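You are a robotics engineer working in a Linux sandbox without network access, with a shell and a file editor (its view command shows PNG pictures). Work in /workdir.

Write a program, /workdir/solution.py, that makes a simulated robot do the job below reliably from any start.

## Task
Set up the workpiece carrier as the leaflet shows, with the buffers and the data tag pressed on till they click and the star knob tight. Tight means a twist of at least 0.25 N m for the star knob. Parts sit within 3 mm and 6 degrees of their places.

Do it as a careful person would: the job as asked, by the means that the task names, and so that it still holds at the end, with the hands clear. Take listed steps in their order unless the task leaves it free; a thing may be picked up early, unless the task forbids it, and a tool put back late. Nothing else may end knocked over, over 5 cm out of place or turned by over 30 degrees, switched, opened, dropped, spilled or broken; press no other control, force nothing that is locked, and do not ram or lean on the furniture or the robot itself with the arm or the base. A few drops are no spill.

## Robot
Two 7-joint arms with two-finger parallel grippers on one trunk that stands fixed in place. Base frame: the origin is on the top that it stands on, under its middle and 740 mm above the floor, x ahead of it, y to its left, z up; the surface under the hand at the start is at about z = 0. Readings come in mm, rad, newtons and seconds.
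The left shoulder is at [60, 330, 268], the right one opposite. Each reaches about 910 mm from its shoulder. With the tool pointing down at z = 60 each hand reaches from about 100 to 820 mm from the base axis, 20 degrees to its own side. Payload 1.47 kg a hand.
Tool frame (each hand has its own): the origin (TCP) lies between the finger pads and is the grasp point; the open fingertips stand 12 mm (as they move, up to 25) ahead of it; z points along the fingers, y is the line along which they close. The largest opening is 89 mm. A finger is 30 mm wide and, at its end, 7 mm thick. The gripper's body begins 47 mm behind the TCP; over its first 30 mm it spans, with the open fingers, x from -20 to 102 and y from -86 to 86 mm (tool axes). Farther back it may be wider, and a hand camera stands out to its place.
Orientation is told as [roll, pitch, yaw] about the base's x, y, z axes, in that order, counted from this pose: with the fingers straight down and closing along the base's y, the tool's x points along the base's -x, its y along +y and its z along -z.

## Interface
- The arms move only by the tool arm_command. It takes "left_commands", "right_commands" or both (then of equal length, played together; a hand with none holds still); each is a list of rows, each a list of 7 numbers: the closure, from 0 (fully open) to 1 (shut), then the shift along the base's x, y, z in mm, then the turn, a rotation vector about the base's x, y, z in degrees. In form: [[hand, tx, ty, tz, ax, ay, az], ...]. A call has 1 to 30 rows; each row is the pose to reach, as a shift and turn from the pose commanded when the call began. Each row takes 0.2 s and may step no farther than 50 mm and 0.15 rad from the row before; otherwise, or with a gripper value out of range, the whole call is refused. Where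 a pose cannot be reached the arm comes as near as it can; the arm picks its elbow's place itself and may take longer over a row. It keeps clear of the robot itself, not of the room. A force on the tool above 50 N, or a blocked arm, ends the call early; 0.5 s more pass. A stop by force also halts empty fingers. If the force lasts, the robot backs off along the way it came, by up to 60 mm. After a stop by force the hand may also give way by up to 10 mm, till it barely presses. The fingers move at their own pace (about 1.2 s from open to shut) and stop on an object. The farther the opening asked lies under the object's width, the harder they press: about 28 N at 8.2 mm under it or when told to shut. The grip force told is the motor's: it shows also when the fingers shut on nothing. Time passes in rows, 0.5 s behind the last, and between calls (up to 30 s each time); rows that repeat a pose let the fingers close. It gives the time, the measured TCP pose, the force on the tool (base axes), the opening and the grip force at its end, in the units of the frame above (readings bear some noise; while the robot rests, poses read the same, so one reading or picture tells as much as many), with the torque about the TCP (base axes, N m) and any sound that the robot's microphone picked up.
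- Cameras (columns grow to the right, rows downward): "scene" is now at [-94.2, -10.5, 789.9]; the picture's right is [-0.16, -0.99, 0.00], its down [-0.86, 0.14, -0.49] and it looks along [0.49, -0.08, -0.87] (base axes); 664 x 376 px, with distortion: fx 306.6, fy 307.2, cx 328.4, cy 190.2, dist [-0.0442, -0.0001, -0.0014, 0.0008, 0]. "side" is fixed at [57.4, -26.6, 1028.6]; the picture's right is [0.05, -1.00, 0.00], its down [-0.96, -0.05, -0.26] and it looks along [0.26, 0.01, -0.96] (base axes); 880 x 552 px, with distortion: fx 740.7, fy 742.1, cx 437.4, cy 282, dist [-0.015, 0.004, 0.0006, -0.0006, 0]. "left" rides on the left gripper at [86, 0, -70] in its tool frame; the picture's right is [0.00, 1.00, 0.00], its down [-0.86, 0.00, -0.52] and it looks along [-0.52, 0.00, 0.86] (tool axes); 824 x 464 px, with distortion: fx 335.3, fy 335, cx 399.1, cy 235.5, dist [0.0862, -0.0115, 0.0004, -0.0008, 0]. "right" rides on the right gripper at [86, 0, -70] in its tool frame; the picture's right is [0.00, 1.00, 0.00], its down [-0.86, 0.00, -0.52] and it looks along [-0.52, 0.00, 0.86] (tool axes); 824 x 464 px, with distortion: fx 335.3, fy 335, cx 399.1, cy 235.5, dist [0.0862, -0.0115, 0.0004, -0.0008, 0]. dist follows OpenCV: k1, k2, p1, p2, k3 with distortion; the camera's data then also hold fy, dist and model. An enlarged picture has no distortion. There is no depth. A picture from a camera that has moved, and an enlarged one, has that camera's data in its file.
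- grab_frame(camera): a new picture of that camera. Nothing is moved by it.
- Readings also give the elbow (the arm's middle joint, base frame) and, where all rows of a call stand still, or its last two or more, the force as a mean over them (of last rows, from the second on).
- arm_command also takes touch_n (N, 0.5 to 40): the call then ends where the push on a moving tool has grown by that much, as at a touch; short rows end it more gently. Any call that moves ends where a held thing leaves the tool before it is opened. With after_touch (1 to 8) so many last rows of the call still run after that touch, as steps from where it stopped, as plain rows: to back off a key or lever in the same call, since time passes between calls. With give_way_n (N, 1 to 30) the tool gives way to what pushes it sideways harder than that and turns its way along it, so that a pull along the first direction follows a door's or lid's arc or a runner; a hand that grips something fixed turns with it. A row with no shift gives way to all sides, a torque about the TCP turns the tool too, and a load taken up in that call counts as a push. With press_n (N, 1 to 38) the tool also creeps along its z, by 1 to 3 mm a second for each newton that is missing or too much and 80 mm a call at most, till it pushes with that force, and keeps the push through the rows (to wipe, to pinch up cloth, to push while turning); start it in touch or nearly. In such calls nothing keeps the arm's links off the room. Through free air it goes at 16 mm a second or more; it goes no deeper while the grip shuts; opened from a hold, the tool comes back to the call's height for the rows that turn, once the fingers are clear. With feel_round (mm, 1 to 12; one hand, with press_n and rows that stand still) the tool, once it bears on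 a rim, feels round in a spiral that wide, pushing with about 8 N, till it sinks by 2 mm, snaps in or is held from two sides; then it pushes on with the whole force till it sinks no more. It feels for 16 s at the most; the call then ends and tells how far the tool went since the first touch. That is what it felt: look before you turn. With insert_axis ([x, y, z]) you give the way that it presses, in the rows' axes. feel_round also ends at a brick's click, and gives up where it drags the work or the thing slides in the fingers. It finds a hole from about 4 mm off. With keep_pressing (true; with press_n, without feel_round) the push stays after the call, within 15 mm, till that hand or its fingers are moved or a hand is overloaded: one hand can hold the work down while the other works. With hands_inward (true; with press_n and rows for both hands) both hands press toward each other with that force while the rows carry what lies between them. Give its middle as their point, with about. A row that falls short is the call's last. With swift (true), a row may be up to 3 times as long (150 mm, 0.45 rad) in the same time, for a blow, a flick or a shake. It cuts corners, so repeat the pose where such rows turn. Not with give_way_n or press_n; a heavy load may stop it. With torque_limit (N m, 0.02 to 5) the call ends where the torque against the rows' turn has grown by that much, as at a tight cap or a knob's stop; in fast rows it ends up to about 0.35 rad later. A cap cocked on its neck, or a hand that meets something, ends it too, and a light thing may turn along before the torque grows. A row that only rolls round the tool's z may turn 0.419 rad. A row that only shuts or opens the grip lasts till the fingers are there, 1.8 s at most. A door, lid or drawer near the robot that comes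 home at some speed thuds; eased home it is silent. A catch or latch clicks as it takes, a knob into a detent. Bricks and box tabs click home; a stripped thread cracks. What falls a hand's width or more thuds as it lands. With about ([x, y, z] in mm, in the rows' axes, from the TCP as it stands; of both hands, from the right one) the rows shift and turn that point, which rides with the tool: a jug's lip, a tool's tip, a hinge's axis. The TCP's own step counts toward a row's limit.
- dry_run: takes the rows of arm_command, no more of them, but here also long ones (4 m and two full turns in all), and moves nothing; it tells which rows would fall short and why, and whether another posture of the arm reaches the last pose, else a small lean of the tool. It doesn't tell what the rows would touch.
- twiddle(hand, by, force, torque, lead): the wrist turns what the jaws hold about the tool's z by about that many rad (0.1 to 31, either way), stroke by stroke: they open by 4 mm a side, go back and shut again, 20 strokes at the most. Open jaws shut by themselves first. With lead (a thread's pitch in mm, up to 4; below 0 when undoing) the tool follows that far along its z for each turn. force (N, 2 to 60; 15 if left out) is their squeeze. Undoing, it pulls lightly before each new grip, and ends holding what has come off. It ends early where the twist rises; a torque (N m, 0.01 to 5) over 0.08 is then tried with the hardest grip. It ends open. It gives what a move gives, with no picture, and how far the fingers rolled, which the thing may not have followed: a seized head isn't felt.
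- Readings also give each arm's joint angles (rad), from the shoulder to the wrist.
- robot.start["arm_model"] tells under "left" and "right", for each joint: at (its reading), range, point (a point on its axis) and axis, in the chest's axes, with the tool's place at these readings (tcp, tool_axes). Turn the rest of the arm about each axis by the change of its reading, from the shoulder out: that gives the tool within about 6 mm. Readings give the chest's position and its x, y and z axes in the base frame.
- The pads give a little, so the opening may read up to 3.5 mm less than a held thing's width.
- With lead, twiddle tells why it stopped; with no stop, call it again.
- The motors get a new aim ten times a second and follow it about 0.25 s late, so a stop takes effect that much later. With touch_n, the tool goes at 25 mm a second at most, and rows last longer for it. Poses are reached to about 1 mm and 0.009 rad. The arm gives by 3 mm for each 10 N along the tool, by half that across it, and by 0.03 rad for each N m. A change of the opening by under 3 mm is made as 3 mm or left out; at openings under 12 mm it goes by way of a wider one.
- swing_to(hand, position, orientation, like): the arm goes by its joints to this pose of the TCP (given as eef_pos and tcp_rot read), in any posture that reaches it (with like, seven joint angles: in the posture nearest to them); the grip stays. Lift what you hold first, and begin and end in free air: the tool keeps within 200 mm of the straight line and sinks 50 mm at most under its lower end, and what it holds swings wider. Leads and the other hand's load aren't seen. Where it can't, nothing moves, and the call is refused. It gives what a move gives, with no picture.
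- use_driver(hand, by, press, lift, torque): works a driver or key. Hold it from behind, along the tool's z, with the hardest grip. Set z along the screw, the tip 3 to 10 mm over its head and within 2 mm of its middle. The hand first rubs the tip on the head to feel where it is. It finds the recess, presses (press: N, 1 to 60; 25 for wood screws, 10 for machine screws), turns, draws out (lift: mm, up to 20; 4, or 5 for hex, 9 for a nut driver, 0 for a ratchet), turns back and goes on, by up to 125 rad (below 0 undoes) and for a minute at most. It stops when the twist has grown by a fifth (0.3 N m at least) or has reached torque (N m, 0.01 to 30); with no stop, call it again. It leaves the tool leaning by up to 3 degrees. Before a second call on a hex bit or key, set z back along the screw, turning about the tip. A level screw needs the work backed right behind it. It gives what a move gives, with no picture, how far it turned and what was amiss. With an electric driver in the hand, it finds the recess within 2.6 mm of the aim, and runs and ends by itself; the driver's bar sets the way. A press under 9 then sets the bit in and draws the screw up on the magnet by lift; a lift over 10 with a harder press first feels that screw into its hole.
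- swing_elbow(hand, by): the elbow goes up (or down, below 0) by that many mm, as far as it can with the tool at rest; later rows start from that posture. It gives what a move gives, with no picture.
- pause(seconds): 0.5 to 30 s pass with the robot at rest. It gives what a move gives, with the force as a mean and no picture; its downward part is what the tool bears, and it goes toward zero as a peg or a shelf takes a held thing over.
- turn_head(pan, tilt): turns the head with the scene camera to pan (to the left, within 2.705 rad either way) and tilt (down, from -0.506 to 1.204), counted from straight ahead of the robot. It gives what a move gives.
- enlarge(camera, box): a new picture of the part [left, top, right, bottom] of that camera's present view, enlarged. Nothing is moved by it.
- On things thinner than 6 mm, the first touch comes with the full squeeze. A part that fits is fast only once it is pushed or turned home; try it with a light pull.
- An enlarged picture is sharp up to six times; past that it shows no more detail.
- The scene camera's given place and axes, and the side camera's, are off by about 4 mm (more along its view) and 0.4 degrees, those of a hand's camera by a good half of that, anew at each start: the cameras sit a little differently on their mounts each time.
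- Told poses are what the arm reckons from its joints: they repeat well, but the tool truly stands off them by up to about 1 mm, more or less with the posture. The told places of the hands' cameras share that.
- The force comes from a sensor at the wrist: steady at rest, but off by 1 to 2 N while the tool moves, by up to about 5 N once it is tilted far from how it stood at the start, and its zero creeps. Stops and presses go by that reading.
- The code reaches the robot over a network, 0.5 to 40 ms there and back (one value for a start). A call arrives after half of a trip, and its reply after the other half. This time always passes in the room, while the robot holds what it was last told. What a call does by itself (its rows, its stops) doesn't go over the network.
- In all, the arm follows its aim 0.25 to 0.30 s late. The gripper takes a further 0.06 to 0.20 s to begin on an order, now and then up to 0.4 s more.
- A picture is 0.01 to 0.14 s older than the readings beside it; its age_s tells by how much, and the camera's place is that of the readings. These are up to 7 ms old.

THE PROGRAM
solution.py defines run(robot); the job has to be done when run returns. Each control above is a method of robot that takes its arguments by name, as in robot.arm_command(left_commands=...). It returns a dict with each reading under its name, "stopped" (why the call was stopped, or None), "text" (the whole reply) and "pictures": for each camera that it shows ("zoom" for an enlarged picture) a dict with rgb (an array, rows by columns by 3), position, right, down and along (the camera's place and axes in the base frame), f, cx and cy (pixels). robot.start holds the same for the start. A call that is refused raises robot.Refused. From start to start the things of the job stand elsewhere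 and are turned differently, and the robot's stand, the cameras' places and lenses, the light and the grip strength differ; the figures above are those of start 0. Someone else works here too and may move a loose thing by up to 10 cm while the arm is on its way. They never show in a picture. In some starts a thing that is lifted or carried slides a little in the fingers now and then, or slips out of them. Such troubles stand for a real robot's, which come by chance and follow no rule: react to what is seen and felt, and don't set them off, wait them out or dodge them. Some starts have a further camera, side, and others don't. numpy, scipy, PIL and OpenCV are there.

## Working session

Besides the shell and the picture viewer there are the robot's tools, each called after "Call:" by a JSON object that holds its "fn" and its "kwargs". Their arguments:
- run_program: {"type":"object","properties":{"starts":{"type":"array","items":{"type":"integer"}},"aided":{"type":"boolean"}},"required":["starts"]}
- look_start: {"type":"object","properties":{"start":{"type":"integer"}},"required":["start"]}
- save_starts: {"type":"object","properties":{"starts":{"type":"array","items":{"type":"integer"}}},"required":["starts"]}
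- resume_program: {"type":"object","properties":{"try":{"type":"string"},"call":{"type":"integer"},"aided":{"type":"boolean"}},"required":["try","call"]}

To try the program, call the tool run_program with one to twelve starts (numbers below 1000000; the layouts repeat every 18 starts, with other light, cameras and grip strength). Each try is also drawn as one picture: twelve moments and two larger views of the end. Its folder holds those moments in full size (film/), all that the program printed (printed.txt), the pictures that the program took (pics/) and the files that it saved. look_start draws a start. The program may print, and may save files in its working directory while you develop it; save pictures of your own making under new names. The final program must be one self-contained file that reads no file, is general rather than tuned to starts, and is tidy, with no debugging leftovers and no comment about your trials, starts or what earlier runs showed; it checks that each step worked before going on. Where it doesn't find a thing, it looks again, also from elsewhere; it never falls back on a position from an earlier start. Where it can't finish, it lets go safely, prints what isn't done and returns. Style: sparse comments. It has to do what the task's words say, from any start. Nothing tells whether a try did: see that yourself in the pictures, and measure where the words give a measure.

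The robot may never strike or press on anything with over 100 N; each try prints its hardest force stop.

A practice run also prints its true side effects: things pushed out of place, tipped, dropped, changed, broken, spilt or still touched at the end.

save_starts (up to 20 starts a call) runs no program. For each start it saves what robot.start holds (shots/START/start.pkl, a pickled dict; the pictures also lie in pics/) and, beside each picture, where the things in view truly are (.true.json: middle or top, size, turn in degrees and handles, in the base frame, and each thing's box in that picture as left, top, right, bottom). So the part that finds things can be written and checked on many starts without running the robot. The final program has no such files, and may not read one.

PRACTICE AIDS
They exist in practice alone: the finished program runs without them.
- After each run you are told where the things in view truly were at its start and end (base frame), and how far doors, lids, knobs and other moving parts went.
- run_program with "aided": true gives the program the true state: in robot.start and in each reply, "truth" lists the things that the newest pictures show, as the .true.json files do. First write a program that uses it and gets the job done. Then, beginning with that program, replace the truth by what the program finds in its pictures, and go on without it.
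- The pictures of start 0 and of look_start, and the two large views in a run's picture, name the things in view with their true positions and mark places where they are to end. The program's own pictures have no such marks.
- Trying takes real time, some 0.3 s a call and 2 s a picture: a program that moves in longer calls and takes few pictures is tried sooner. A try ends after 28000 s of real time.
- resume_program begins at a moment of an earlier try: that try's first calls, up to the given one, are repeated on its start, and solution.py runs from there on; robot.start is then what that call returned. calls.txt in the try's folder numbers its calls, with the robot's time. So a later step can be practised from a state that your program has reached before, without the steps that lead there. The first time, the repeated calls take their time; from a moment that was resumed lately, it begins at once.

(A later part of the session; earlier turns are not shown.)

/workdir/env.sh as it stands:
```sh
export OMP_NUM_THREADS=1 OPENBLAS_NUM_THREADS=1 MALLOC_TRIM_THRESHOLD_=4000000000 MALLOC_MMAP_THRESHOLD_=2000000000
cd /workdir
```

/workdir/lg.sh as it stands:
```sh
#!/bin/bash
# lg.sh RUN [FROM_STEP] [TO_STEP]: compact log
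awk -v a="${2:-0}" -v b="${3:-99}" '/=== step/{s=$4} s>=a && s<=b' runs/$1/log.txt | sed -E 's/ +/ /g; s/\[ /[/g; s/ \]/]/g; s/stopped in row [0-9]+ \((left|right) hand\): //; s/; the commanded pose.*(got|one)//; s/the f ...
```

Call:
{"fn": "run_program", "kwargs": {"starts": [126,130,132,134,135,139,131,140,142,129,138,128]}}

```text
start 126: the program ran to its end; ended at 861 s after 432 calls; force stops 0; side effects: none; picture: runs/030_start126/film.png
truly, at the start (base frame, mm): carrier plate middle [361.0, -41.0, 39.0], turned -159.0 degrees; brass bush middle [365.0, -225.0, 22.0], turned -90.0 degrees; thin locating pin middle [247.0, -249.0, 27.0], turned -136.0 degrees; brass bush middle [365.0, -345.0, 22.0], turned -90.0 degrees; thick locating pin middle [266.0, -128.0, 11.0], turned 1.0 degrees; nest plate middle [435.0, -285.0, 38.0], turned -90.0 degrees; thick washer middle [310.0, 220.0, 16.0], turned -90.0 degrees; corner buffer middle [369.0, 301.0, 22.0], turned -126.0 degrees; corner buffer middle [445.0, 110.0, 17.0], turned 106.0 degrees; corner buffer middle [295.0, 313.0, 22.0], turned 112.0 degrees; corner buffer middle [259.0, 112.0, 17.0], turned -34.0 degrees; star knob middle [461.0, 177.0, 26.0], turned -86.0 degrees; data tag middle [368.0, 130.0, 19.0], turned -127.0 degrees; leaflet middle [617.0, -94.0, 133.0], turned -89.0 degrees; buffer board middle [370.0, 220.0, 9.0], turned -90.0 degrees; pin board middle [370.0, -285.0, 15.0], turned -90.0 degrees
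truly, at the end (base frame, mm): carrier plate middle [362.0, -41.0, 39.0], turned -159.0 degrees; brass bush middle [396.0, -29.0, 18.0], turned -83.0 degrees; thin locating pin middle [396.0, -28.0, 37.0], turned 127.0 degrees; brass bush middle [328.0, -54.0, 17.0], turned -39.0 degrees; thick locating pin middle [328.0, -54.0, 37.0], turned 120.0 degrees; nest plate middle [362.0, -40.0, 49.0], turned -159.0 degrees; thick washer middle [362.0, -40.0, 61.0], turned -176.0 degrees; corner buffer middle [463.0, -71.0, 30.0], turned -144.0 degrees; corner buffer middle [418.0, 49.0, 30.0], turned 102.0 degrees; corner buffer middle [306.0, -131.0, 30.0], turned 31.0 degrees; corner buffer middle [260.0, -11.0, 30.0], turned -16.0 degrees; star knob middle [362.0, -41.0, 79.0], turned -179.0 degrees; data tag middle [342.0, 12.0, 27.0], turned -134.0 degrees; orange wiper middle [352.0, 507.0, 19.0], its own corners [[253.0, 486.0, 26.0], [265.0, 563.0, 1.0], [451.0, 606.0, 1.0], [323.0, 462.0, 10.0]], 28% lying open; pin board middle [370.0, -285.0, 15.0], turned -90.0 degrees; blue t-shirt middle [572.0, 526.0, 46.0], its own corners (two of the hem, then the upper outer ends) [[473.0, 569.0, 2.0], [505.0, 550.0, 1.0], [475.0, 486.0, 31.0], [475.0, 501.0, 4.0]], the middle of its top edge [630.0, 504.0, 79.0], 13% lying open
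left hand stopped in row 10 (left hand): the held thing left the tool; the commanded pose is now the measured one; looking again

start 130: the program ran to its end; ended at 1215 s after 624 calls; force stops 0; side effects: none; picture: runs/030_start130/film.png
truly, at the start (base frame, mm): carrier plate middle [276.0, 15.0, 39.0], turned -94.0 degrees; brass bush middle [253.0, -99.0, 18.0], turned 170.0 degrees; thin locating pin middle [483.0, -280.0, 11.0], turned -64.0 degrees; brass bush middle [238.0, -388.0, 12.0], turned 50.0 degrees; thick locating pin middle [143.0, -228.0, 11.0], turned 87.0 degrees; nest plate middle [385.0, -235.0, 38.0], turned -90.0 degrees; thick washer middle [355.0, 171.0, 14.0], turned 116.0 degrees; corner buffer middle [373.0, 363.0, 22.0], turned 95.0 degrees; corner buffer middle [445.0, 209.0, 16.0], turned 107.0 degrees; corner buffer middle [310.0, 281.0, 22.0], turned -99.0 degrees; corner buffer middle [409.0, 302.0, 22.0], turned -76.0 degrees; star knob middle [239.0, 206.0, 26.0], turned 104.0 degrees; data tag middle [260.0, 330.0, 19.0], turned 90.0 degrees; leaflet middle [571.0, -58.0, 133.0], turned -91.0 degrees; buffer board middle [320.0, 270.0, 9.0], turned -90.0 degrees; pin board middle [320.0, -235.0, 15.0], turned -90.0 degrees
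truly, at the end (base frame, mm): carrier plate middle [276.0, 15.0, 39.0], turned -94.0 degrees; brass bush middle [274.0, -21.0, 17.0], turned -51.0 degrees; thin locating pin middle [278.0, 51.0, 37.0], turned -159.0 degrees; brass bush middle [279.0, 51.0, 18.0], turned -156.0 degrees; thick locating pin middle [274.0, -21.0, 37.0], turned 38.0 degrees; nest plate middle [276.0, 16.0, 49.0], turned -94.0 degrees; thick washer middle [276.0, 14.0, 61.0], turned 94.0 degrees; corner buffer middle [334.0, -73.0, 30.0], turned 47.0 degrees; corner buffer middle [206.0, -64.0, 30.0], turned 3.0 degrees; corner buffer middle [218.0, 103.0, 30.0], turned -97.0 degrees; corner buffer middle [345.0, 95.0, 30.0], turned -63.0 degrees; star knob middle [276.0, 15.0, 79.0], turned 34.0 degrees; data tag middle [219.0, 19.0, 27.0], turned -77.0 degrees; orange wiper middle [302.0, 557.0, 19.0], its own corners [[203.0, 536.0, 26.0], [215.0, 613.0, 1.0], [401.0, 656.0, 1.0], [273.0, 512.0, 10.0]], 28% lying open; blue t-shirt middle [522.0, 576.0, 46.0], its own corners (two of the hem, then the upper outer ends) [[423.0, 619.0, 2.0], [455.0, 600.0, 1.0], [425.0, 536.0, 31.0], [425.0, 551.0, 4.0]], the middle of its top edge [580.0, 554.0, 79.0], 13% lying open; buffer board middle [320.0, 270.0, 9.0], turned -90.0 degrees
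the bush is not between the fingers; looking again
the bush is not where it was seen; looking again

start 132: the program ran to its end; ended at 1217 s after 635 calls; force stops 0; side effects: none; picture: runs/030_start132/film.png
truly, at the start (base frame, mm): carrier plate middle [334.0, -46.0, 39.0], turned 15.0 degrees; brass bush middle [482.0, -317.0, 12.0], turned 86.0 degrees; thin locating pin middle [161.0, -179.0, 11.0], turned 80.0 degrees; brass bush middle [311.0, -352.0, 22.0], turned -92.0 degrees; thick locating pin middle [255.0, -320.0, 32.0], turned -92.0 degrees; nest plate middle [383.0, -294.0, 38.0], turned -92.0 degrees; thick washer middle [251.0, 220.0, 16.0], turned -94.0 degrees; corner buffer middle [401.0, 203.0, 22.0], turned 30.0 degrees; corner buffer middle [388.0, 121.0, 22.0], turned 49.0 degrees; corner buffer middle [355.0, 304.0, 22.0], turned 120.0 degrees; corner buffer middle [312.0, 204.0, 22.0], turned 90.0 degrees; star knob middle [247.0, 160.0, 26.0], turned 86.0 degrees; data tag middle [256.0, 279.0, 19.0], turned 86.0 degrees; leaflet middle [570.0, -52.0, 133.0], turned -92.0 degrees; buffer board middle [311.0, 215.0, 9.0], turned -94.0 degrees; pin board middle [318.0, -292.0, 15.0], turned -92.0 degrees
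truly, at the end (base frame, mm): carrier plate middle [334.0, -46.0, 39.0], turned 15.0 degrees; brass bush middle [299.0, -56.0, 18.0], turned -135.0 degrees; thin locating pin middle [300.0, -56.0, 37.0], turned -138.0 degrees; brass bush middle [369.0, -36.0, 17.0], turned -87.0 degrees; thick locating pin middle [369.0, -36.0, 37.0], turned 16.0 degrees; nest plate middle [335.0, -46.0, 49.0], turned 15.0 degrees; thick washer middle [335.0, -46.0, 61.0], turned -140.0 degrees; corner buffer middle [432.0, -86.0, 30.0], turned 53.0 degrees; corner buffer middle [270.0, -130.0, 30.0], turned 32.0 degrees; corner buffer middle [237.0, -6.0, 30.0], turned 75.0 degrees; corner buffer middle [399.0, 38.0, 30.0], turned 107.0 degrees; star knob middle [334.0, -46.0, 79.0], turned 6.0 degrees; data tag middle [349.0, -101.0, 27.0], turned 164.0 degrees; orange wiper middle [302.0, 507.0, 19.0], its own corners [[203.0, 486.0, 26.0], [215.0, 563.0, 1.0], [401.0, 606.0, 1.0], [273.0, 462.0, 10.0]], 28% lying open; pin board middle [318.0, -291.0, 15.0], turned -92.0 degrees; blue t-shirt middle [522.0, 526.0, 46.0], its own corners (two of the hem, then the upper outer ends) [[423.0, 569.0, 2.0], [455.0, 550.0, 1.0], [425.0, 486.0, 31.0], [425.0, 501.0, 4.0]], the middle of its top edge [580.0, 504.0, 79.0], 13% lying open
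left hand stopped in row 5 (left hand): the held thing left the tool; the commanded pose is now the measured one; looking again
left hand stopped in row 1 (left hand): the held thing left the tool; the commanded pose is now the measured one; looking again
right hand stopped in row 5 (right hand): the held thing left the tool; the commanded pose is now the measured one; looking again
right hand stopped in row 1 (right hand): the held thing left the tool; the commanded pose is now the measured one; looking again

start 134: the program ran to its end; ended at 1104 s after 572 calls; force stops 0; side effects: none; picture: runs/030_start134/film.png
truly, at the start (base frame, mm): carrier plate middle [353.0, 17.0, 39.0], turned 127.0 degrees; brass bush middle [260.0, -293.0, 12.0], turned -173.0 degrees; thin locating pin middle [325.0, -205.0, 32.0], turned -91.0 degrees; brass bush middle [284.0, -399.0, 12.0], turned 111.0 degrees; thick locating pin middle [207.0, -191.0, 11.0], turned -91.0 degrees; nest plate middle [451.0, -237.0, 38.0], turned -91.0 degrees; thick washer middle [448.0, 369.0, 14.0], turned -112.0 degrees; corner buffer middle [398.0, 286.0, 22.0], turned 170.0 degrees; corner buffer middle [447.0, 183.0, 22.0], turned 12.0 degrees; corner buffer middle [494.0, 259.0, 17.0], turned 100.0 degrees; corner buffer middle [372.0, 198.0, 22.0], turned -94.0 degrees; star knob middle [189.0, 178.0, 14.0], turned 79.0 degrees; data tag middle [341.0, 355.0, 19.0], turned 2.0 degrees; blue t-shirt middle [571.0, 576.0, 46.0], its own corners (two of the hem, then the upper outer ends) [[473.0, 619.0, 2.0], [505.0, 601.0, 1.0], [474.0, 536.0, 31.0], [475.0, 551.0, 4.0]], the middle of its top edge [630.0, 555.0, 79.0], 13% lying open; leaflet middle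 [624.0, -19.0, 133.0], turned -89.0 degrees; buffer board middle [370.0, 270.0, 9.0], turned -90.0 degrees
truly, at the end (base frame, mm): carrier plate middle [352.0, 16.0, 39.0], turned 128.0 degrees; brass bush middle [375.0, -12.0, 18.0], turned 114.0 degrees; thin locating pin middle [374.0, -13.0, 37.0], turned -68.0 degrees; brass bush middle [330.0, 45.0, 17.0], turned 146.0 degrees; thick locating pin middle [330.0, 44.0, 37.0], turned 83.0 degrees; nest plate middle [352.0, 16.0, 49.0], turned 128.0 degrees; thick washer middle [352.0, 16.0, 61.0], turned -86.0 degrees; corner buffer middle [454.0, -12.0, 30.0], turned 163.0 degrees; corner buffer middle [250.0, 43.0, 30.0], turned -21.0 degrees; corner buffer middle [351.0, 122.0, 30.0], turned 26.0 degrees; corner buffer middle [353.0, -90.0, 30.0], turned -171.0 degrees; star knob middle [352.0, 16.0, 79.0], turned 168.0 degrees; data tag middle [397.0, 51.0, 27.0], turned -33.0 degrees; orange wiper middle [352.0, 557.0, 19.0], its own corners [[253.0, 536.0, 26.0], [265.0, 613.0, 1.0], [451.0, 656.0, 1.0], [323.0, 513.0, 10.0]], 28% lying open; buffer board middle [370.0, 270.0, 9.0], turned -90.0 degrees; pin board middle [386.0, -236.0, 15.0], turned -91.0 degrees
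the fingers met something beside the buffer; looking again

start 135: the program ran to its end; ended at 795 s after 407 calls; force stops 0; side effects: none; picture: runs/030_start135/film.png
truly, at the start (base frame, mm): carrier plate middle [262.0, -34.0, 39.0], turned 64.0 degrees; brass bush middle [326.0, -234.0, 22.0], turned -81.0 degrees; thin locating pin middle [165.0, -299.0, 11.0], turned 99.0 degrees; brass bush middle [345.0, -352.0, 22.0], turned -81.0 degrees; thick locating pin middle [366.0, -449.0, 11.0], turned 10.0 degrees; nest plate middle [405.0, -282.0, 38.0], turned -81.0 degrees; thick washer middle [262.0, 254.0, 16.0], turned -91.0 degrees; corner buffer middle [388.0, 296.0, 22.0], turned 89.0 degrees; corner buffer middle [417.0, 225.0, 22.0], turned -67.0 degrees; corner buffer middle [332.0, 161.0, 22.0], turned -81.0 degrees; corner buffer middle [350.0, 233.0, 22.0], turned 29.0 degrees; star knob middle [266.0, 170.0, 26.0], turned 70.0 degrees; data tag middle [263.0, 314.0, 19.0], turned 89.0 degrees; leaflet middle [585.0, -30.0, 133.0], turned -90.0 degrees; buffer board middle [322.0, 253.0, 9.0], turned -91.0 degrees; pin board middle [341.0, -292.0, 15.0], turned -81.0 degrees
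truly, at the end (base frame, mm): carrier plate middle [262.0, -34.0, 39.0], turned 64.0 degrees; brass bush middle [277.0, -1.0, 17.0], turned -43.0 degrees; thin locating pin middle [247.0, -66.0, 37.0], turned 159.0 degrees; brass bush middle [247.0, -66.0, 18.0], turned -16.0 degrees; thick locating pin middle [277.0, -1.0, 37.0], turned 98.0 degrees; nest plate middle [262.0, -33.0, 49.0], turned 64.0 degrees; thick washer middle [262.0, -33.0, 61.0], turned -121.0 degrees; corner buffer middle [356.0, 14.0, 30.0], turned 41.0 degrees; corner buffer middle [283.0, -137.0, 30.0], turned -123.0 degrees; corner buffer middle [241.0, 70.0, 30.0], turned -109.0 degrees; corner buffer middle [168.0, -82.0, 30.0], turned -19.0 degrees; star knob middle [262.0, -34.0, 79.0], turned 12.0 degrees; data tag middle [313.0, -58.0, 27.0], turned 139.0 degrees; orange wiper middle [302.0, 507.0, 19.0], its own corners [[203.0, 486.0, 26.0], [215.0, 563.0, 1.0], [401.0, 606.0, 1.0], [273.0, 463.0, 10.0]], 28% lying open; blue t-shirt middle [521.0, 526.0, 46.0], its own corners (two of the hem, then the upper outer ends) [[423.0, 569.0, 2.0], [455.0, 551.0, 1.0], [424.0, 486.0, 31.0], [425.0, 501.0, 4.0]], the middle of its top edge [580.0, 505.0, 79.0], 13% lying open; pin board middle [341.0, -292.0, 15.0], turned -81.0 degrees

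start 139: the program ran to its end; ended at 868 s after 501 calls; force stops 0; side effects: none; picture: runs/030_start139/film.png
truly, at the start (base frame, mm): carrier plate middle [249.0, -33.0, 39.0], turned 83.0 degrees; brass bush middle [340.0, -231.0, 22.0], turned -85.0 degrees; thin locating pin middle [285.0, -169.0, 11.0], turned -158.0 degrees; brass bush middle [350.0, -351.0, 22.0], turned -85.0 degrees; thick locating pin middle [177.0, -342.0, 11.0], turned -94.0 degrees; nest plate middle [415.0, -285.0, 38.0], turned -85.0 degrees; thick washer middle [229.0, 141.0, 16.0], turned 27.0 degrees; corner buffer middle [449.0, 277.0, 19.0], turned 35.0 degrees; corner buffer middle [426.0, 138.0, 22.0], turned -75.0 degrees; corner buffer middle [366.0, 227.0, 22.0], turned 35.0 degrees; corner buffer middle [337.0, 130.0, 22.0], turned -123.0 degrees; star knob middle [271.0, 285.0, 26.0], turned -12.0 degrees; data tag middle [325.0, 298.0, 19.0], turned -82.0 degrees; buffer board middle [332.0, 204.0, 9.0], turned -89.0 degrees; leaflet middle [585.0, -30.0, 133.0], turned -90.0 degrees; pin board middle [350.0, -291.0, 15.0], turned -85.0 degrees
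truly, at the end (base frame, mm): carrier plate middle [249.0, -34.0, 39.0], turned 83.0 degrees; brass bush middle [253.0, 2.0, 17.0], turned -52.0 degrees; thin locating pin middle [245.0, -69.0, 37.0], turned 164.0 degrees; brass bush middle [245.0, -70.0, 18.0], turned -20.0 degrees; thick locating pin middle [253.0, 2.0, 37.0], turned 71.0 degrees; nest plate middle [249.0, -34.0, 49.0], turned 83.0 degrees; thick washer middle [249.0, -34.0, 61.0], turned 14.0 degrees; corner buffer middle [323.0, 42.0, 30.0], turned -49.0 degrees; corner buffer middle [196.0, 58.0, 30.0], turned -108.0 degrees; corner buffer middle [302.0, -125.0, 30.0], turned -9.0 degrees; corner buffer middle [175.0, -109.0, 30.0], turned -161.0 degrees; star knob middle [249.0, -34.0, 79.0], turned 50.0 degrees; data tag middle [306.0, -41.0, 27.0], turned -37.0 degrees; orange wiper middle [302.0, 507.0, 19.0], its own corners [[203.0, 486.0, 26.0], [215.0, 563.0, 1.0], [401.0, 606.0, 1.0], [273.0, 462.0, 10.0]], 28% lying open; blue t-shirt middle [522.0, 526.0, 46.0], its own corners (two of the hem, then the upper outer ends) [[423.0, 569.0, 2.0], [455.0, 550.0, 1.0], [425.0, 486.0, 31.0], [425.0, 501.0, 4.0]], the middle of its top edge [580.0, 504.0, 79.0], 13% lying open; pin board middle [350.0, -291.0, 15.0], turned -85.0 degrees

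start 131: the program ran to its end; ended at 867 s after 430 calls; force stops 0; side effects: none; picture: runs/030_start131/film.png
truly, at the start (base frame, mm): carrier plate middle [247.0, 69.0, 39.0], turned -89.0 degrees; brass bush middle [161.0, -103.0, 12.0], turned 85.0 degrees; thin locating pin middle [197.0, -185.0, 32.0], turned -86.0 degrees; brass bush middle [259.0, -271.0, 22.0], turned -86.0 degrees; thick locating pin middle [221.0, -64.0, 27.0], turned 125.0 degrees; nest plate middle [325.0, -206.0, 38.0], turned -86.0 degrees; thick washer middle [203.0, 332.0, 16.0], turned -95.0 degrees; corner buffer middle [356.0, 388.0, 22.0], turned -45.0 degrees; corner buffer middle [287.0, 253.0, 22.0], turned 53.0 degrees; corner buffer middle [267.0, 371.0, 22.0], turned 85.0 degrees; corner buffer middle [379.0, 239.0, 17.0], turned 3.0 degrees; star knob middle [218.0, 221.0, 14.0], turned -20.0 degrees; data tag middle [220.0, 417.0, 19.0], turned 58.0 degrees; leaflet middle [524.0, 143.0, 133.0], turned -91.0 degrees; blue t-shirt middle [471.0, 626.0, 46.0], its own corners (two of the hem, then the upper outer ends) [[372.0, 669.0, 2.0], [405.0, 651.0, 1.0], [374.0, 586.0, 31.0], [375.0, 601.0, 4.0]], the middle of its top edge [530.0, 605.0, 79.0], 13% lying open; pin board middle [261.0, -211.0, 15.0], turned -86.0 degrees
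truly, at the end (base frame, mm): carrier plate middle [247.0, 70.0, 39.0], turned -89.0 degrees; brass bush middle [247.0, 106.0, 18.0], turned 75.0 degrees; thin locating pin middle [247.0, 106.0, 37.0], turned -157.0 degrees; brass bush middle [247.0, 34.0, 17.0], turned -36.0 degrees; thick locating pin middle [247.0, 34.0, 37.0], turned 131.0 degrees; nest plate middle [247.0, 70.0, 49.0], turned -90.0 degrees; thick washer middle [248.0, 70.0, 61.0], turned 119.0 degrees; corner buffer middle [310.0, 154.0, 30.0], turned -93.0 degrees; corner buffer middle [182.0, 153.0, 30.0], turned -1.0 degrees; corner buffer middle [312.0, -14.0, 30.0], turned -85.0 degrees; corner buffer middle [184.0, -15.0, 30.0], turned 103.0 degrees; star knob middle [247.0, 70.0, 79.0], turned -90.0 degrees; data tag middle [190.0, 69.0, 27.0], turned -96.0 degrees; orange wiper middle [252.0, 607.0, 19.0], its own corners [[153.0, 586.0, 26.0], [165.0, 663.0, 1.0], [351.0, 706.0, 1.0], [223.0, 563.0, 10.0]], 28% lying open; buffer board middle [263.0, 327.0, 9.0], turned -95.0 degrees; blue t-shirt middle [471.0, 626.0, 46.0], its own corners (two of the hem, then the upper outer ends) [[372.0, 669.0, 2.0], [405.0, 651.0, 1.0], [374.0, 586.0, 31.0], [375.0, 601.0, 4.0]], the middle of its top edge [530.0, 605.0, 79.0], 13% lying open
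the buffer has moved; looking again

start 140: the program ran to its end; ended at 1123 s after 569 calls; force stops 0; side effects: none; picture: runs/030_start140/film.png
truly, at the start (base frame, mm): carrier plate middle [234.0, 65.0, 39.0], turned -88.0 degrees; brass bush middle [98.0, -133.0, 12.0], turned -27.0 degrees; thin locating pin middle [213.0, -70.0, 27.0], turned 124.0 degrees; brass bush middle [441.0, -158.0, 12.0], turned 84.0 degrees; thick locating pin middle [200.0, -366.0, 11.0], turned 172.0 degrees; nest plate middle [330.0, -208.0, 38.0], turned -97.0 degrees; thick washer middle [295.0, 227.0, 10.0], turned -123.0 degrees; corner buffer middle [355.0, 425.0, 22.0], turned -32.0 degrees; corner buffer middle [348.0, 296.0, 22.0], turned 111.0 degrees; corner buffer middle [374.0, 361.0, 17.0], turned 167.0 degrees; star knob middle [186.0, 228.0, 17.0], turned 61.0 degrees; data tag middle [288.0, 343.0, 19.0], turned 174.0 degrees; leaflet middle [517.0, 104.0, 133.0], turned -90.0 degrees; blue t-shirt middle [472.0, 626.0, 46.0], its own corners (two of the hem, then the upper outer ends) [[373.0, 669.0, 2.0], [405.0, 650.0, 1.0], [375.0, 586.0, 31.0], [375.0, 601.0, 4.0]], the middle of its top edge [530.0, 604.0, 79.0], 13% lying open; orange wiper middle [252.0, 607.0, 19.0], its own corners [[153.0, 586.0, 26.0], [165.0, 663.0, 1.0], [351.0, 706.0, 1.0], [223.0, 562.0, 10.0]], 28% lying open; pin board middle [265.0, -200.0, 15.0], turned -97.0 degrees
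truly, at the end (base frame, mm): carrier plate middle [230.0, 64.0, 39.0], turned -89.0 degrees; brass bush middle [231.0, 28.0, 17.0], turned 99.0 degrees; thin locating pin middle [229.0, 100.0, 37.0], turned 124.0 degrees; brass bush middle [229.0, 100.0, 18.0], turned -145.0 degrees; thick locating pin middle [231.0, 28.0, 37.0], turned -46.0 degrees; nest plate middle [229.0, 64.0, 49.0], turned -89.0 degrees; thick washer middle [230.0, 63.0, 61.0], turned -127.0 degrees; corner buffer middle [292.0, 149.0, 30.0], turned -93.0 degrees; corner buffer middle [164.0, 146.0, 30.0], turned 93.0 degrees; corner buffer middle [168.0, -22.0, 30.0], turned 37.0 degrees; corner buffer middle [296.0, -19.0, 30.0], turned -125.0 degrees; star knob middle [230.0, 64.0, 79.0], turned 9.0 degrees; data tag middle [173.0, 62.0, 27.0], turned 46.0 degrees; orange wiper middle [252.0, 607.0, 19.0], its own corners [[153.0, 586.0, 26.0], [165.0, 663.0, 1.0], [351.0, 706.0, 1.0], [223.0, 562.0, 10.0]], 28% lying open; buffer board middle [253.0, 336.0, 9.0], turned -90.0 degrees; blue t-shirt middle [472.0, 626.0, 46.0], its own corners (two of the hem, then the upper outer ends) [[373.0, 669.0, 2.0], [405.0, 650.0, 1.0], [375.0, 586.0, 31.0], [375.0, 601.0, 4.0]], the middle of its top edge [530.0, 604.0, 79.0], 13% lying open

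start 142: the program ran to its end; ended at 1375 s after 673 calls; force stops 0; side effects: none; picture: runs/030_start142/film.png
truly, at the start (base frame, mm): carrier plate middle [222.0, 14.0, 39.0], turned -101.0 degrees; brass bush middle [434.0, -148.0, 12.0], turned -75.0 degrees; thin locating pin middle [283.0, -399.0, 11.0], turned -6.0 degrees; brass bush middle [394.0, -294.0, 12.0], turned -158.0 degrees; thick locating pin middle [149.0, -205.0, 27.0], turned -159.0 degrees; nest plate middle [335.0, -235.0, 38.0], turned -90.0 degrees; thick washer middle [210.0, 270.0, 16.0], turned -90.0 degrees; corner buffer middle [339.0, 165.0, 18.0], turned -76.0 degrees; corner buffer middle [335.0, 225.0, 22.0], turned 90.0 degrees; corner buffer middle [278.0, 165.0, 18.0], turned 72.0 degrees; corner buffer middle [270.0, 225.0, 22.0], turned 90.0 degrees; star knob middle [200.0, 184.0, 26.0], turned -174.0 degrees; data tag middle [239.0, 335.0, 19.0], turned -97.0 degrees; leaflet middle [518.0, 126.0, 133.0], turned -89.0 degrees; blue t-shirt middle [471.0, 576.0, 46.0], its own corners (two of the hem, then the upper outer ends) [[373.0, 619.0, 2.0], [405.0, 601.0, 1.0], [374.0, 536.0, 31.0], [375.0, 551.0, 4.0]], the middle of its top edge [530.0, 555.0, 79.0], 13% lying open; pin board middle [270.0, -235.0, 15.0], turned -90.0 degrees
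truly, at the end (base frame, mm): carrier plate middle [222.0, 14.0, 39.0], turned -101.0 degrees; brass bush middle [229.0, 50.0, 18.0], turned -104.0 degrees; thin locating pin middle [229.0, 50.0, 37.0], turned 37.0 degrees; brass bush middle [215.0, -21.0, 17.0], turned -71.0 degrees; thick locating pin middle [215.0, -21.0, 37.0], turned 97.0 degrees; nest plate middle [222.0, 14.0, 49.0], turned -101.0 degrees; thick washer middle [222.0, 14.0, 61.0], turned -170.0 degrees; corner buffer middle [175.0, 109.0, 30.0], turned 154.0 degrees; corner buffer middle [301.0, 84.0, 30.0], turned 64.0 degrees; corner buffer middle [143.0, -56.0, 30.0], turned 9.0 degrees; corner buffer middle [268.0, -81.0, 30.0], turned 56.0 degrees; star knob middle [222.0, 14.0, 79.0], turned 119.0 degrees; data tag middle [166.0, 25.0, 27.0], turned 136.0 degrees; orange wiper middle [252.0, 557.0, 19.0], its own corners [[153.0, 536.0, 26.0], [165.0, 613.0, 1.0], [351.0, 656.0, 1.0], [223.0, 513.0, 10.0]], 28% lying open; blue t-shirt middle [471.0, 576.0, 46.0], its own corners (two of the hem, then the upper outer ends) [[373.0, 619.0, 2.0], [405.0, 601.0, 1.0], [374.0, 536.0, 31.0], [375.0, 551.0, 4.0]], the middle of its top edge [530.0, 555.0, 79.0], 13% lying open; buffer board middle [270.0, 270.0, 9.0], turned -90.0 degrees
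right hand stopped in row 6 (right hand): the held thing left the tool; the commanded pose is now the measured one; looking again
the fingers met something beside the bush; looking again
the bush is not where it was seen; looking again
right hand stopped in row 6 (right hand): the held thing left the tool; the commanded pose is now the measured one; looking again
the knob is not between the fingers; looking again

start 129: the program ran to its end; ended at 584 s after 488 calls; force stops 0; side effects: none; picture: runs/030_start129/film.png
truly, at the start (base frame, mm): carrier plate middle [259.0, 15.0, 39.0], turned -97.0 degrees; brass bush middle [107.0, -197.0, 12.0], turned -19.0 degrees; thin locating pin middle [265.0, -123.0, 27.0], turned 160.0 degrees; brass bush middle [269.0, -318.0, 22.0], turned -95.0 degrees; thick locating pin middle [153.0, -286.0, 11.0], turned -16.0 degrees; nest plate middle [343.0, -264.0, 38.0], turned -95.0 degrees; thick washer middle [233.0, 297.0, 16.0], turned -7.0 degrees; corner buffer middle [373.0, 349.0, 22.0], turned 16.0 degrees; corner buffer middle [393.0, 227.0, 22.0], turned 157.0 degrees; corner buffer middle [306.0, 308.0, 22.0], turned 84.0 degrees; corner buffer middle [296.0, 218.0, 22.0], turned 84.0 degrees; star knob middle [250.0, 361.0, 26.0], turned -16.0 degrees; data tag middle [307.0, 168.0, 19.0], turned -170.0 degrees; leaflet middle [535.0, 20.0, 133.0], turned -90.0 degrees; blue t-shirt middle [471.0, 576.0, 46.0], its own corners (two of the hem, then the upper outer ends) [[373.0, 619.0, 2.0], [405.0, 601.0, 1.0], [374.0, 536.0, 31.0], [375.0, 551.0, 4.0]], the middle of its top edge [530.0, 555.0, 79.0], 13% lying open; buffer board middle [301.0, 263.0, 9.0], turned -96.0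 degrees
truly, at the end (base frame, mm): carrier plate middle [259.0, 15.0, 39.0], turned -97.0 degrees; brass bush middle [255.0, -21.0, 18.0], turned 4.0 degrees; thin locating pin middle [263.0, 51.0, 37.0], turned 176.0 degrees; brass bush middle [263.0, 51.0, 18.0], turned -33.0 degrees; thick locating pin middle [153.0, -286.0, 11.0], turned -16.0 degrees; nest plate middle [373.0, -269.0, 38.0], turned -96.0 degrees; thick washer middle [233.0, 297.0, 16.0], turned -7.0 degrees; corner buffer middle [186.0, -61.0, 30.0], turned -67.0 degrees; corner buffer middle [332.0, 91.0, 30.0], turned 91.0 degrees; corner buffer middle [205.0, 106.0, 30.0], turned 51.0 degrees; corner buffer middle [313.0, -76.0, 30.0], turned 42.0 degrees; star knob middle [250.0, 361.0, 26.0], turned -16.0 degrees; data tag middle [202.0, 21.0, 27.0], turned 170.0 degrees; pin board middle [309.0, -263.0, 15.0], turned -96.0 degrees; leaflet middle [535.0, 20.0, 133.0], turned -90.0 degrees
the left hand fell short; looking again
the left hand fell short; looking again
the left hand fell short; looking again
the left hand fell short; looking again
the left hand fell short; looking again
the left hand fell short; looking again
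the left hand fell short; looking again
the left hand fell short; looking again
the left hand fell short; looking again
the left hand fell short; looking again
not done: thick pin, nest, washer, knob

start 138: the program ran to its end; ended at 880 s after 636 calls; force stops 0; side effects: none; picture: runs/030_start138/film.png
truly, at the start (base frame, mm): carrier plate middle [289.0, 23.0, 39.0], turned -91.0 degrees; brass bush middle [278.0, -178.0, 22.0], turned -89.0 degrees; thin locating pin middle [222.0, -209.0, 32.0], turned -89.0 degrees; brass bush middle [280.0, -298.0, 22.0], turned -89.0 degrees; thick locating pin middle [197.0, -104.0, 11.0], turned 176.0 degrees; nest plate middle [349.0, -237.0, 38.0], turned -89.0 degrees; thick washer middle [224.0, 155.0, 4.0], turned -87.0 degrees; corner buffer middle [367.0, 357.0, 22.0], turned 125.0 degrees; corner buffer middle [347.0, 176.0, 22.0], turned 125.0 degrees; corner buffer middle [358.0, 290.0, 22.0], turned 63.0 degrees; corner buffer middle [270.0, 225.0, 22.0], turned 90.0 degrees; star knob middle [172.0, 219.0, 26.0], turned 167.0 degrees; data tag middle [266.0, 283.0, 19.0], turned -155.0 degrees; leaflet middle [520.0, 65.0, 133.0], turned -90.0 degrees; orange wiper middle [252.0, 557.0, 19.0], its own corners [[153.0, 536.0, 26.0], [165.0, 613.0, 1.0], [351.0, 656.0, 1.0], [223.0, 513.0, 10.0]], 28% lying open; blue t-shirt middle [471.0, 576.0, 46.0], its own corners (two of the hem, then the upper outer ends) [[373.0, 619.0, 2.0], [405.0, 601.0, 1.0], [374.0, 536.0, 31.0], [375.0, 551.0, 4.0]], the middle of its top edge [530.0, 555.0, 79.0], 13% lying open
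truly, at the end (base frame, mm): carrier plate middle [289.0, 22.0, 39.0], turned -92.0 degrees; brass bush middle [290.0, 59.0, 18.0], turned -65.0 degrees; thin locating pin middle [290.0, 58.0, 37.0], turned -156.0 degrees; brass bush middle [288.0, -14.0, 17.0], turned -38.0 degrees; thick locating pin middle [288.0, -14.0, 37.0], turned -100.0 degrees; nest plate middle [289.0, 23.0, 49.0], turned -92.0 degrees; thick washer middle [290.0, 22.0, 61.0], turned -91.0 degrees; corner buffer middle [227.0, 108.0, 30.0], turned 72.0 degrees; corner buffer middle [355.0, 105.0, 30.0], turned 114.0 degrees; corner buffer middle [223.0, -60.0, 30.0], turned 48.0 degrees; corner buffer middle [351.0, -63.0, 30.0], turned 72.0 degrees; star knob middle [289.0, 22.0, 79.0], turned 159.0 degrees; data tag middle [232.0, 24.0, 27.0], turned -151.0 degrees; orange wiper middle [252.0, 557.0, 19.0], its own corners [[153.0, 536.0, 26.0], [165.0, 613.0, 1.0], [351.0, 656.0, 1.0], [223.0, 513.0, 10.0]], 28% lying open; blue t-shirt middle [471.0, 576.0, 46.0], its own corners (two of the hem, then the upper outer ends) [[373.0, 619.0, 2.0], [405.0, 601.0, 1.0], [374.0, 536.0, 31.0], [375.0, 551.0, 4.0]], the middle of its top edge [530.0, 555.0, 79.0], 13% lying open; buffer board middle [270.0, 270.0, 9.0], turned -90.0 degrees

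start 128: the program ran to its end; ended at 831 s after 427 calls; force stops 0; side effects: none; picture: runs/030_start128/film.png
truly, at the start (base frame, mm): carrier plate middle [340.0, -18.0, 39.0], turned 161.0 degrees; brass bush middle [308.0, -399.0, 12.0], turned 81.0 degrees; thin locating pin middle [198.0, -316.0, 27.0], turned 140.0 degrees; brass bush middle [445.0, -313.0, 12.0], turned -7.0 degrees; thick locating pin middle [309.0, -173.0, 27.0], turned -99.0 degrees; nest plate middle [385.0, -285.0, 38.0], turned -90.0 degrees; thick washer middle [275.0, 258.0, 16.0], turned -98.0 degrees; corner buffer middle [419.0, 328.0, 22.0], turned 99.0 degrees; corner buffer middle [441.0, 161.0, 19.0], turned -109.0 degrees; corner buffer middle [341.0, 295.0, 22.0], turned 82.0 degrees; corner buffer middle [328.0, 174.0, 22.0], turned -52.0 degrees; star knob middle [260.0, 175.0, 26.0], turned 174.0 degrees; data tag middle [283.0, 318.0, 19.0], turned 82.0 degrees; blue t-shirt middle [521.0, 526.0, 46.0], its own corners (two of the hem, then the upper outer ends) [[423.0, 569.0, 2.0], [455.0, 551.0, 1.0], [424.0, 486.0, 31.0], [425.0, 501.0, 4.0]], the middle of its top edge [580.0, 505.0, 79.0], 13% lying open; leaflet middle [577.0, -39.0, 133.0], turned -91.0 degrees; buffer board middle [335.0, 250.0, 9.0], turned -98.0 degrees
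truly, at the end (base frame, mm): carrier plate middle [338.0, -17.0, 39.0], turned 161.0 degrees; brass bush middle [372.0, -29.0, 18.0], turned -146.0 degrees; thin locating pin middle [372.0, -29.0, 37.0], turned -67.0 degrees; brass bush middle [304.0, -5.0, 17.0], turned -21.0 degrees; thick locating pin middle [304.0, -6.0, 37.0], turned -70.0 degrees; nest plate middle [338.0, -18.0, 49.0], turned 161.0 degrees; thick washer middle [339.0, -17.0, 61.0], turned 174.0 degrees; corner buffer middle [438.0, 16.0, 30.0], turned -33.0 degrees; corner buffer middle [279.0, 71.0, 30.0], turned -110.0 degrees; corner buffer middle [397.0, -105.0, 30.0], turned 55.0 degrees; corner buffer middle [238.0, -51.0, 30.0], turned -75.0 degrees; star knob middle [338.0, -17.0, 79.0], turned 124.0 degrees; data tag middle [357.0, 37.0, 27.0], turned -63.0 degrees; orange wiper middle [302.0, 507.0, 19.0], its own corners [[203.0, 486.0, 26.0], [215.0, 563.0, 1.0], [401.0, 606.0, 1.0], [273.0, 463.0, 10.0]], 28% lying open; blue t-shirt middle [521.0, 526.0, 46.0], its own corners (two of the hem, then the upper outer ends) [[423.0, 569.0, 2.0], [455.0, 551.0, 1.0], [424.0, 486.0, 31.0], [425.0, 501.0, 4.0]], the middle of its top edge [580.0, 505.0, 79.0], 13% lying open; pin board middle [320.0, -285.0, 15.0], turned -90.0 degrees
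the buffer is not in its seat; looking again
```

```bash
cd /workdir && . ./env.sh; W=170 ./lg.sh 030_start129 | grep -A14 "step 8" | cut -c1-170 | grep -v "plan "; W=170 ./lg.sh 030_start129 | grep -B4 -m1 "TROUBLE" | cut -c1-170;  tail -32 runs/030_start129/trace.txt | head -20 | cut -c1-330
```

```text
 475.8 === step 8 thick pin
 491.2 elbow right [-204. -203. 215.] [66. -290. 563.] [-43. -269. 541.]
 492.0 inspect thick pin [153.26 -285.71 11.45] [62, 63] [('thick pin', 91, 79), ('thick pin', 91, 79), ('thick pin', 90, 14), ('thick pin', 92, 8)] [152.61 -285.78 10.73
 519.7 elbow right [-51. -261. 535.] [67. -280. 561.] [18. -273. 557.]
 528.8 unflip right [-0.51 -0.68 -0.01 2.31 -0.01 1.52 0.01]
 528.8 shove left board B [153.02 -234.55 32.72] [-0.34 0.03 -0.94] [35.88 -2.91 -0.]
 545.3 shoved [35.48 -2.25 0.68] None [-2.6 0.2 2.2]
 549.6 TROUBLE the left hand fell short
 553.0 TROUBLE the left hand fell short
 556.3 TROUBLE the left hand fell short
 559.6 TROUBLE the left hand fell short
 562.9 TROUBLE the left hand fell short
 566.1 TROUBLE the left hand fell short
 569.7 TROUBLE the left hand fell short
 573.1 TROUBLE the left hand fell short
 519.7 elbow right [-51. -261. 535.] [67. -280. 561.] [18. -273. 557.]
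 528.8 unflip right [-0.51 -0.68 -0.01 2.31 -0.01 1.52 0.01]
 528.8 shove left board B [153.02 -234.55 32.72] [-0.34 0.03 -0.94] [35.88 -2.91 -0.]
 545.3 shoved [35.48 -2.25 0.68] None [-2.6 0.2 2.2]
 549.6 TROUBLE the left hand fell short
 548.1 arm_com l 3 {} [ 204.7 -238.4   84.9] F [-0.1  0.   0.3] gap 0.0 q [ 1.1  0.7  0.1  1.5  0.3  1.1 -2.2] 
 549.6 arm_com l 7 {} [ 205.2 -237.9  102.1] F [-0.5 -0.1  0.4] gap 0.0 q [ 1.1  0.6  0.1  1.5  0.3  1.2 -2.1] left hand out of reach, approached as far as the arm can: row 1 (row 1: the arm would meet the other arm; short by 18.0 mm and 0.0 rad)
 550.8 arm_com l 1 {} [ 205.2 -238.1  102.8] F [-0.2  0.   0.3] gap 9.9 q [ 1.1  0.6  0.1  1.5  0.3  1.2 -2.1] 
 551.5 arm_com l 3 {} [ 205.2 -238.3  103.7] F [-0.3  0.   0.4] gap 9.9 q [ 1.1  0.6  0.1  1.5  0.3  1.2 -2.1] left hand out of reach, approached as far as the arm can: row 1 (row 1: the arm would meet the other arm; short by 17.0 mm and 0.0 rad)
 553.0 arm_com l 6 {} [ 205.1 -238.3  103.6] F [-0.3  0.   0.2] gap 9.9 q [ 1.1  0.6  0.1  1.5  0.3  1.2 -2.1] left hand out of reach, approached as far as the arm can: row 1 (row 1: the arm would meet the other arm; short by 39.0 mm and 0.0 rad)
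 554.1 arm_com l 1 {} [ 205.1 -238.3  103.6] F [-0.3  0.1  0.2] gap 20.0 q [ 1.1  0.6  0.1  1.5  0.3  1.2 -2.1] 
 554.9 arm_com l 3 {} [ 205.1 -238.3  103.6] F [-0.3  0.2  0.2] gap 20.0 q [ 1.1  0.6  0.1  1.5  0.3  1.2 -2.1] left hand out of reach, approached as far as the arm can: row 1 (row 1: the arm would meet the other arm; short by 18.0 mm and 0.0 rad)
 556.3 arm_com l 6 {} [ 205.1 -238.3  103.6] F [-0.4  0.1  0.4] gap 20.0 q [ 1.1  0.6  0.1  1.5  0.3  1.2 -2.1] left hand out of reach, approached as far as the arm can: row 1 (row 1: the arm would meet the other arm; short by 39.0 mm and 0.0 rad)
 557.3 arm_com l 1 {} [ 205.1 -238.3  103.6] F [-0.3  0.1  0.4] gap 30.0 q [ 1.1  0.6  0.1  1.5  0.3  1.2 -2.1] 
 558.0 arm_com l 3 {} [ 205.1 -238.3  103.6] F [-0.3  0.   0.4] gap 30.0 q [ 1.1  0.6  0.1  1.5  0.3  1.2 -2.1] left hand out of reach, approached as far as the arm can: row 1 (row 1: the arm would meet the other arm; short by 18.0 mm and 0.0 rad)
 559.6 arm_com l 6 {} [ 205.2 -238.3  103.6] F [-0.3  0.1  0.4] gap 30.0 q [ 1.1  0.6  0.1  1.5  0.3  1.2 -2.1] left hand out of reach, approached as far as the arm can: row 1 (row 1: the arm would meet the other arm; short by 39.0 mm and 0.0 rad)
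 560.7 arm_com l 1 {} [ 205.2 -238.3  103.5] F [-0.3  0.   0.5] gap 40.0 q [ 1.1  0.6  0.1  1.5  0.3  1.2 -2.1] 
 561.5 arm_com l 3 {} [ 205.2 -238.3  103.5] F [-0.3  0.1  0.4] gap 40.0 q [ 1.1  0.6  0.1  1.5  0.3  1.2 -2.1] left hand out of reach, approached as far as the arm can: row 1 (row 1: the arm would meet the other arm; short by 18.0 mm and 0.0 rad)
 562.9 arm_com l 6 {} [ 205.2 -238.3  103.5] F [-0.3 -0.1  0.3] gap 40.0 q [ 1.1  0.6  0.1  1.5  0.3  1.2 -2.1] left hand out of reach, approached as far as the arm can: row 1 (row 1: the arm would meet the other arm; short by 39.0 mm and 0.0 rad)
 563.9 arm_com l 1 {} [ 205.2 -238.3  103.5] F [-0.2  0.1  0.4] gap 50.0 q [ 1.1  0.6  0.1  1.5  0.3  1.2 -2.1] 
 564.6 arm_com l 3 {} [ 205.2 -238.3  103.5] F [-0.3  0.   0.3] gap 50.0 q [ 1.1  0.6  0.1  1.5  0.3  1.2 -2.1] left hand out of reach, approached as far as the arm can: row 1 (row 1: the arm would meet the other arm; short by 18.0 mm and 0.0 rad)
 566.1 arm_com l 6 {} [ 205.2 -238.3  103.5] F [-0.3  0.   0.4] gap 50.0 q [ 1.1  0.6  0.1  1.5  0.3  1.2 -2.1] left hand out of reach, approached as far as the arm can: row 1 (row 1: the arm would meet the other arm; short by 39.0 mm and 0.0 rad)
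 567.3 arm_com l 1 {} [ 205.2 -238.3  103.4] F [-0.3 -0.1  0.4] gap 60.1 q [ 1.1  0.6  0.1  1.5  0.3  1.2 -2.1] 
 568.0 arm_com l 3 {} [ 205.2 -238.2  103.4] F [-0.4  0.   0.4] gap 60.1 q [ 1.1  0.6  0.1  1.5  0.3  1.2 -2.1] left hand out of reach, approached as far as the arm can: row 1 (row 1: the arm would meet the other arm; short by 18.0 mm and 0.0 rad)
 569.7 arm_com l 6 {} [ 205.2 -238.3  103.4] F [-0.2  0.   0.4] gap 60.1 q [ 1.1  0.6  0.1  1.5  0.3  1.2 -2.1] left hand out of reach, approached as far as the arm can: row 1 (row 1: the arm would meet the other arm; short by 39.0 mm and 0.0 rad)
```

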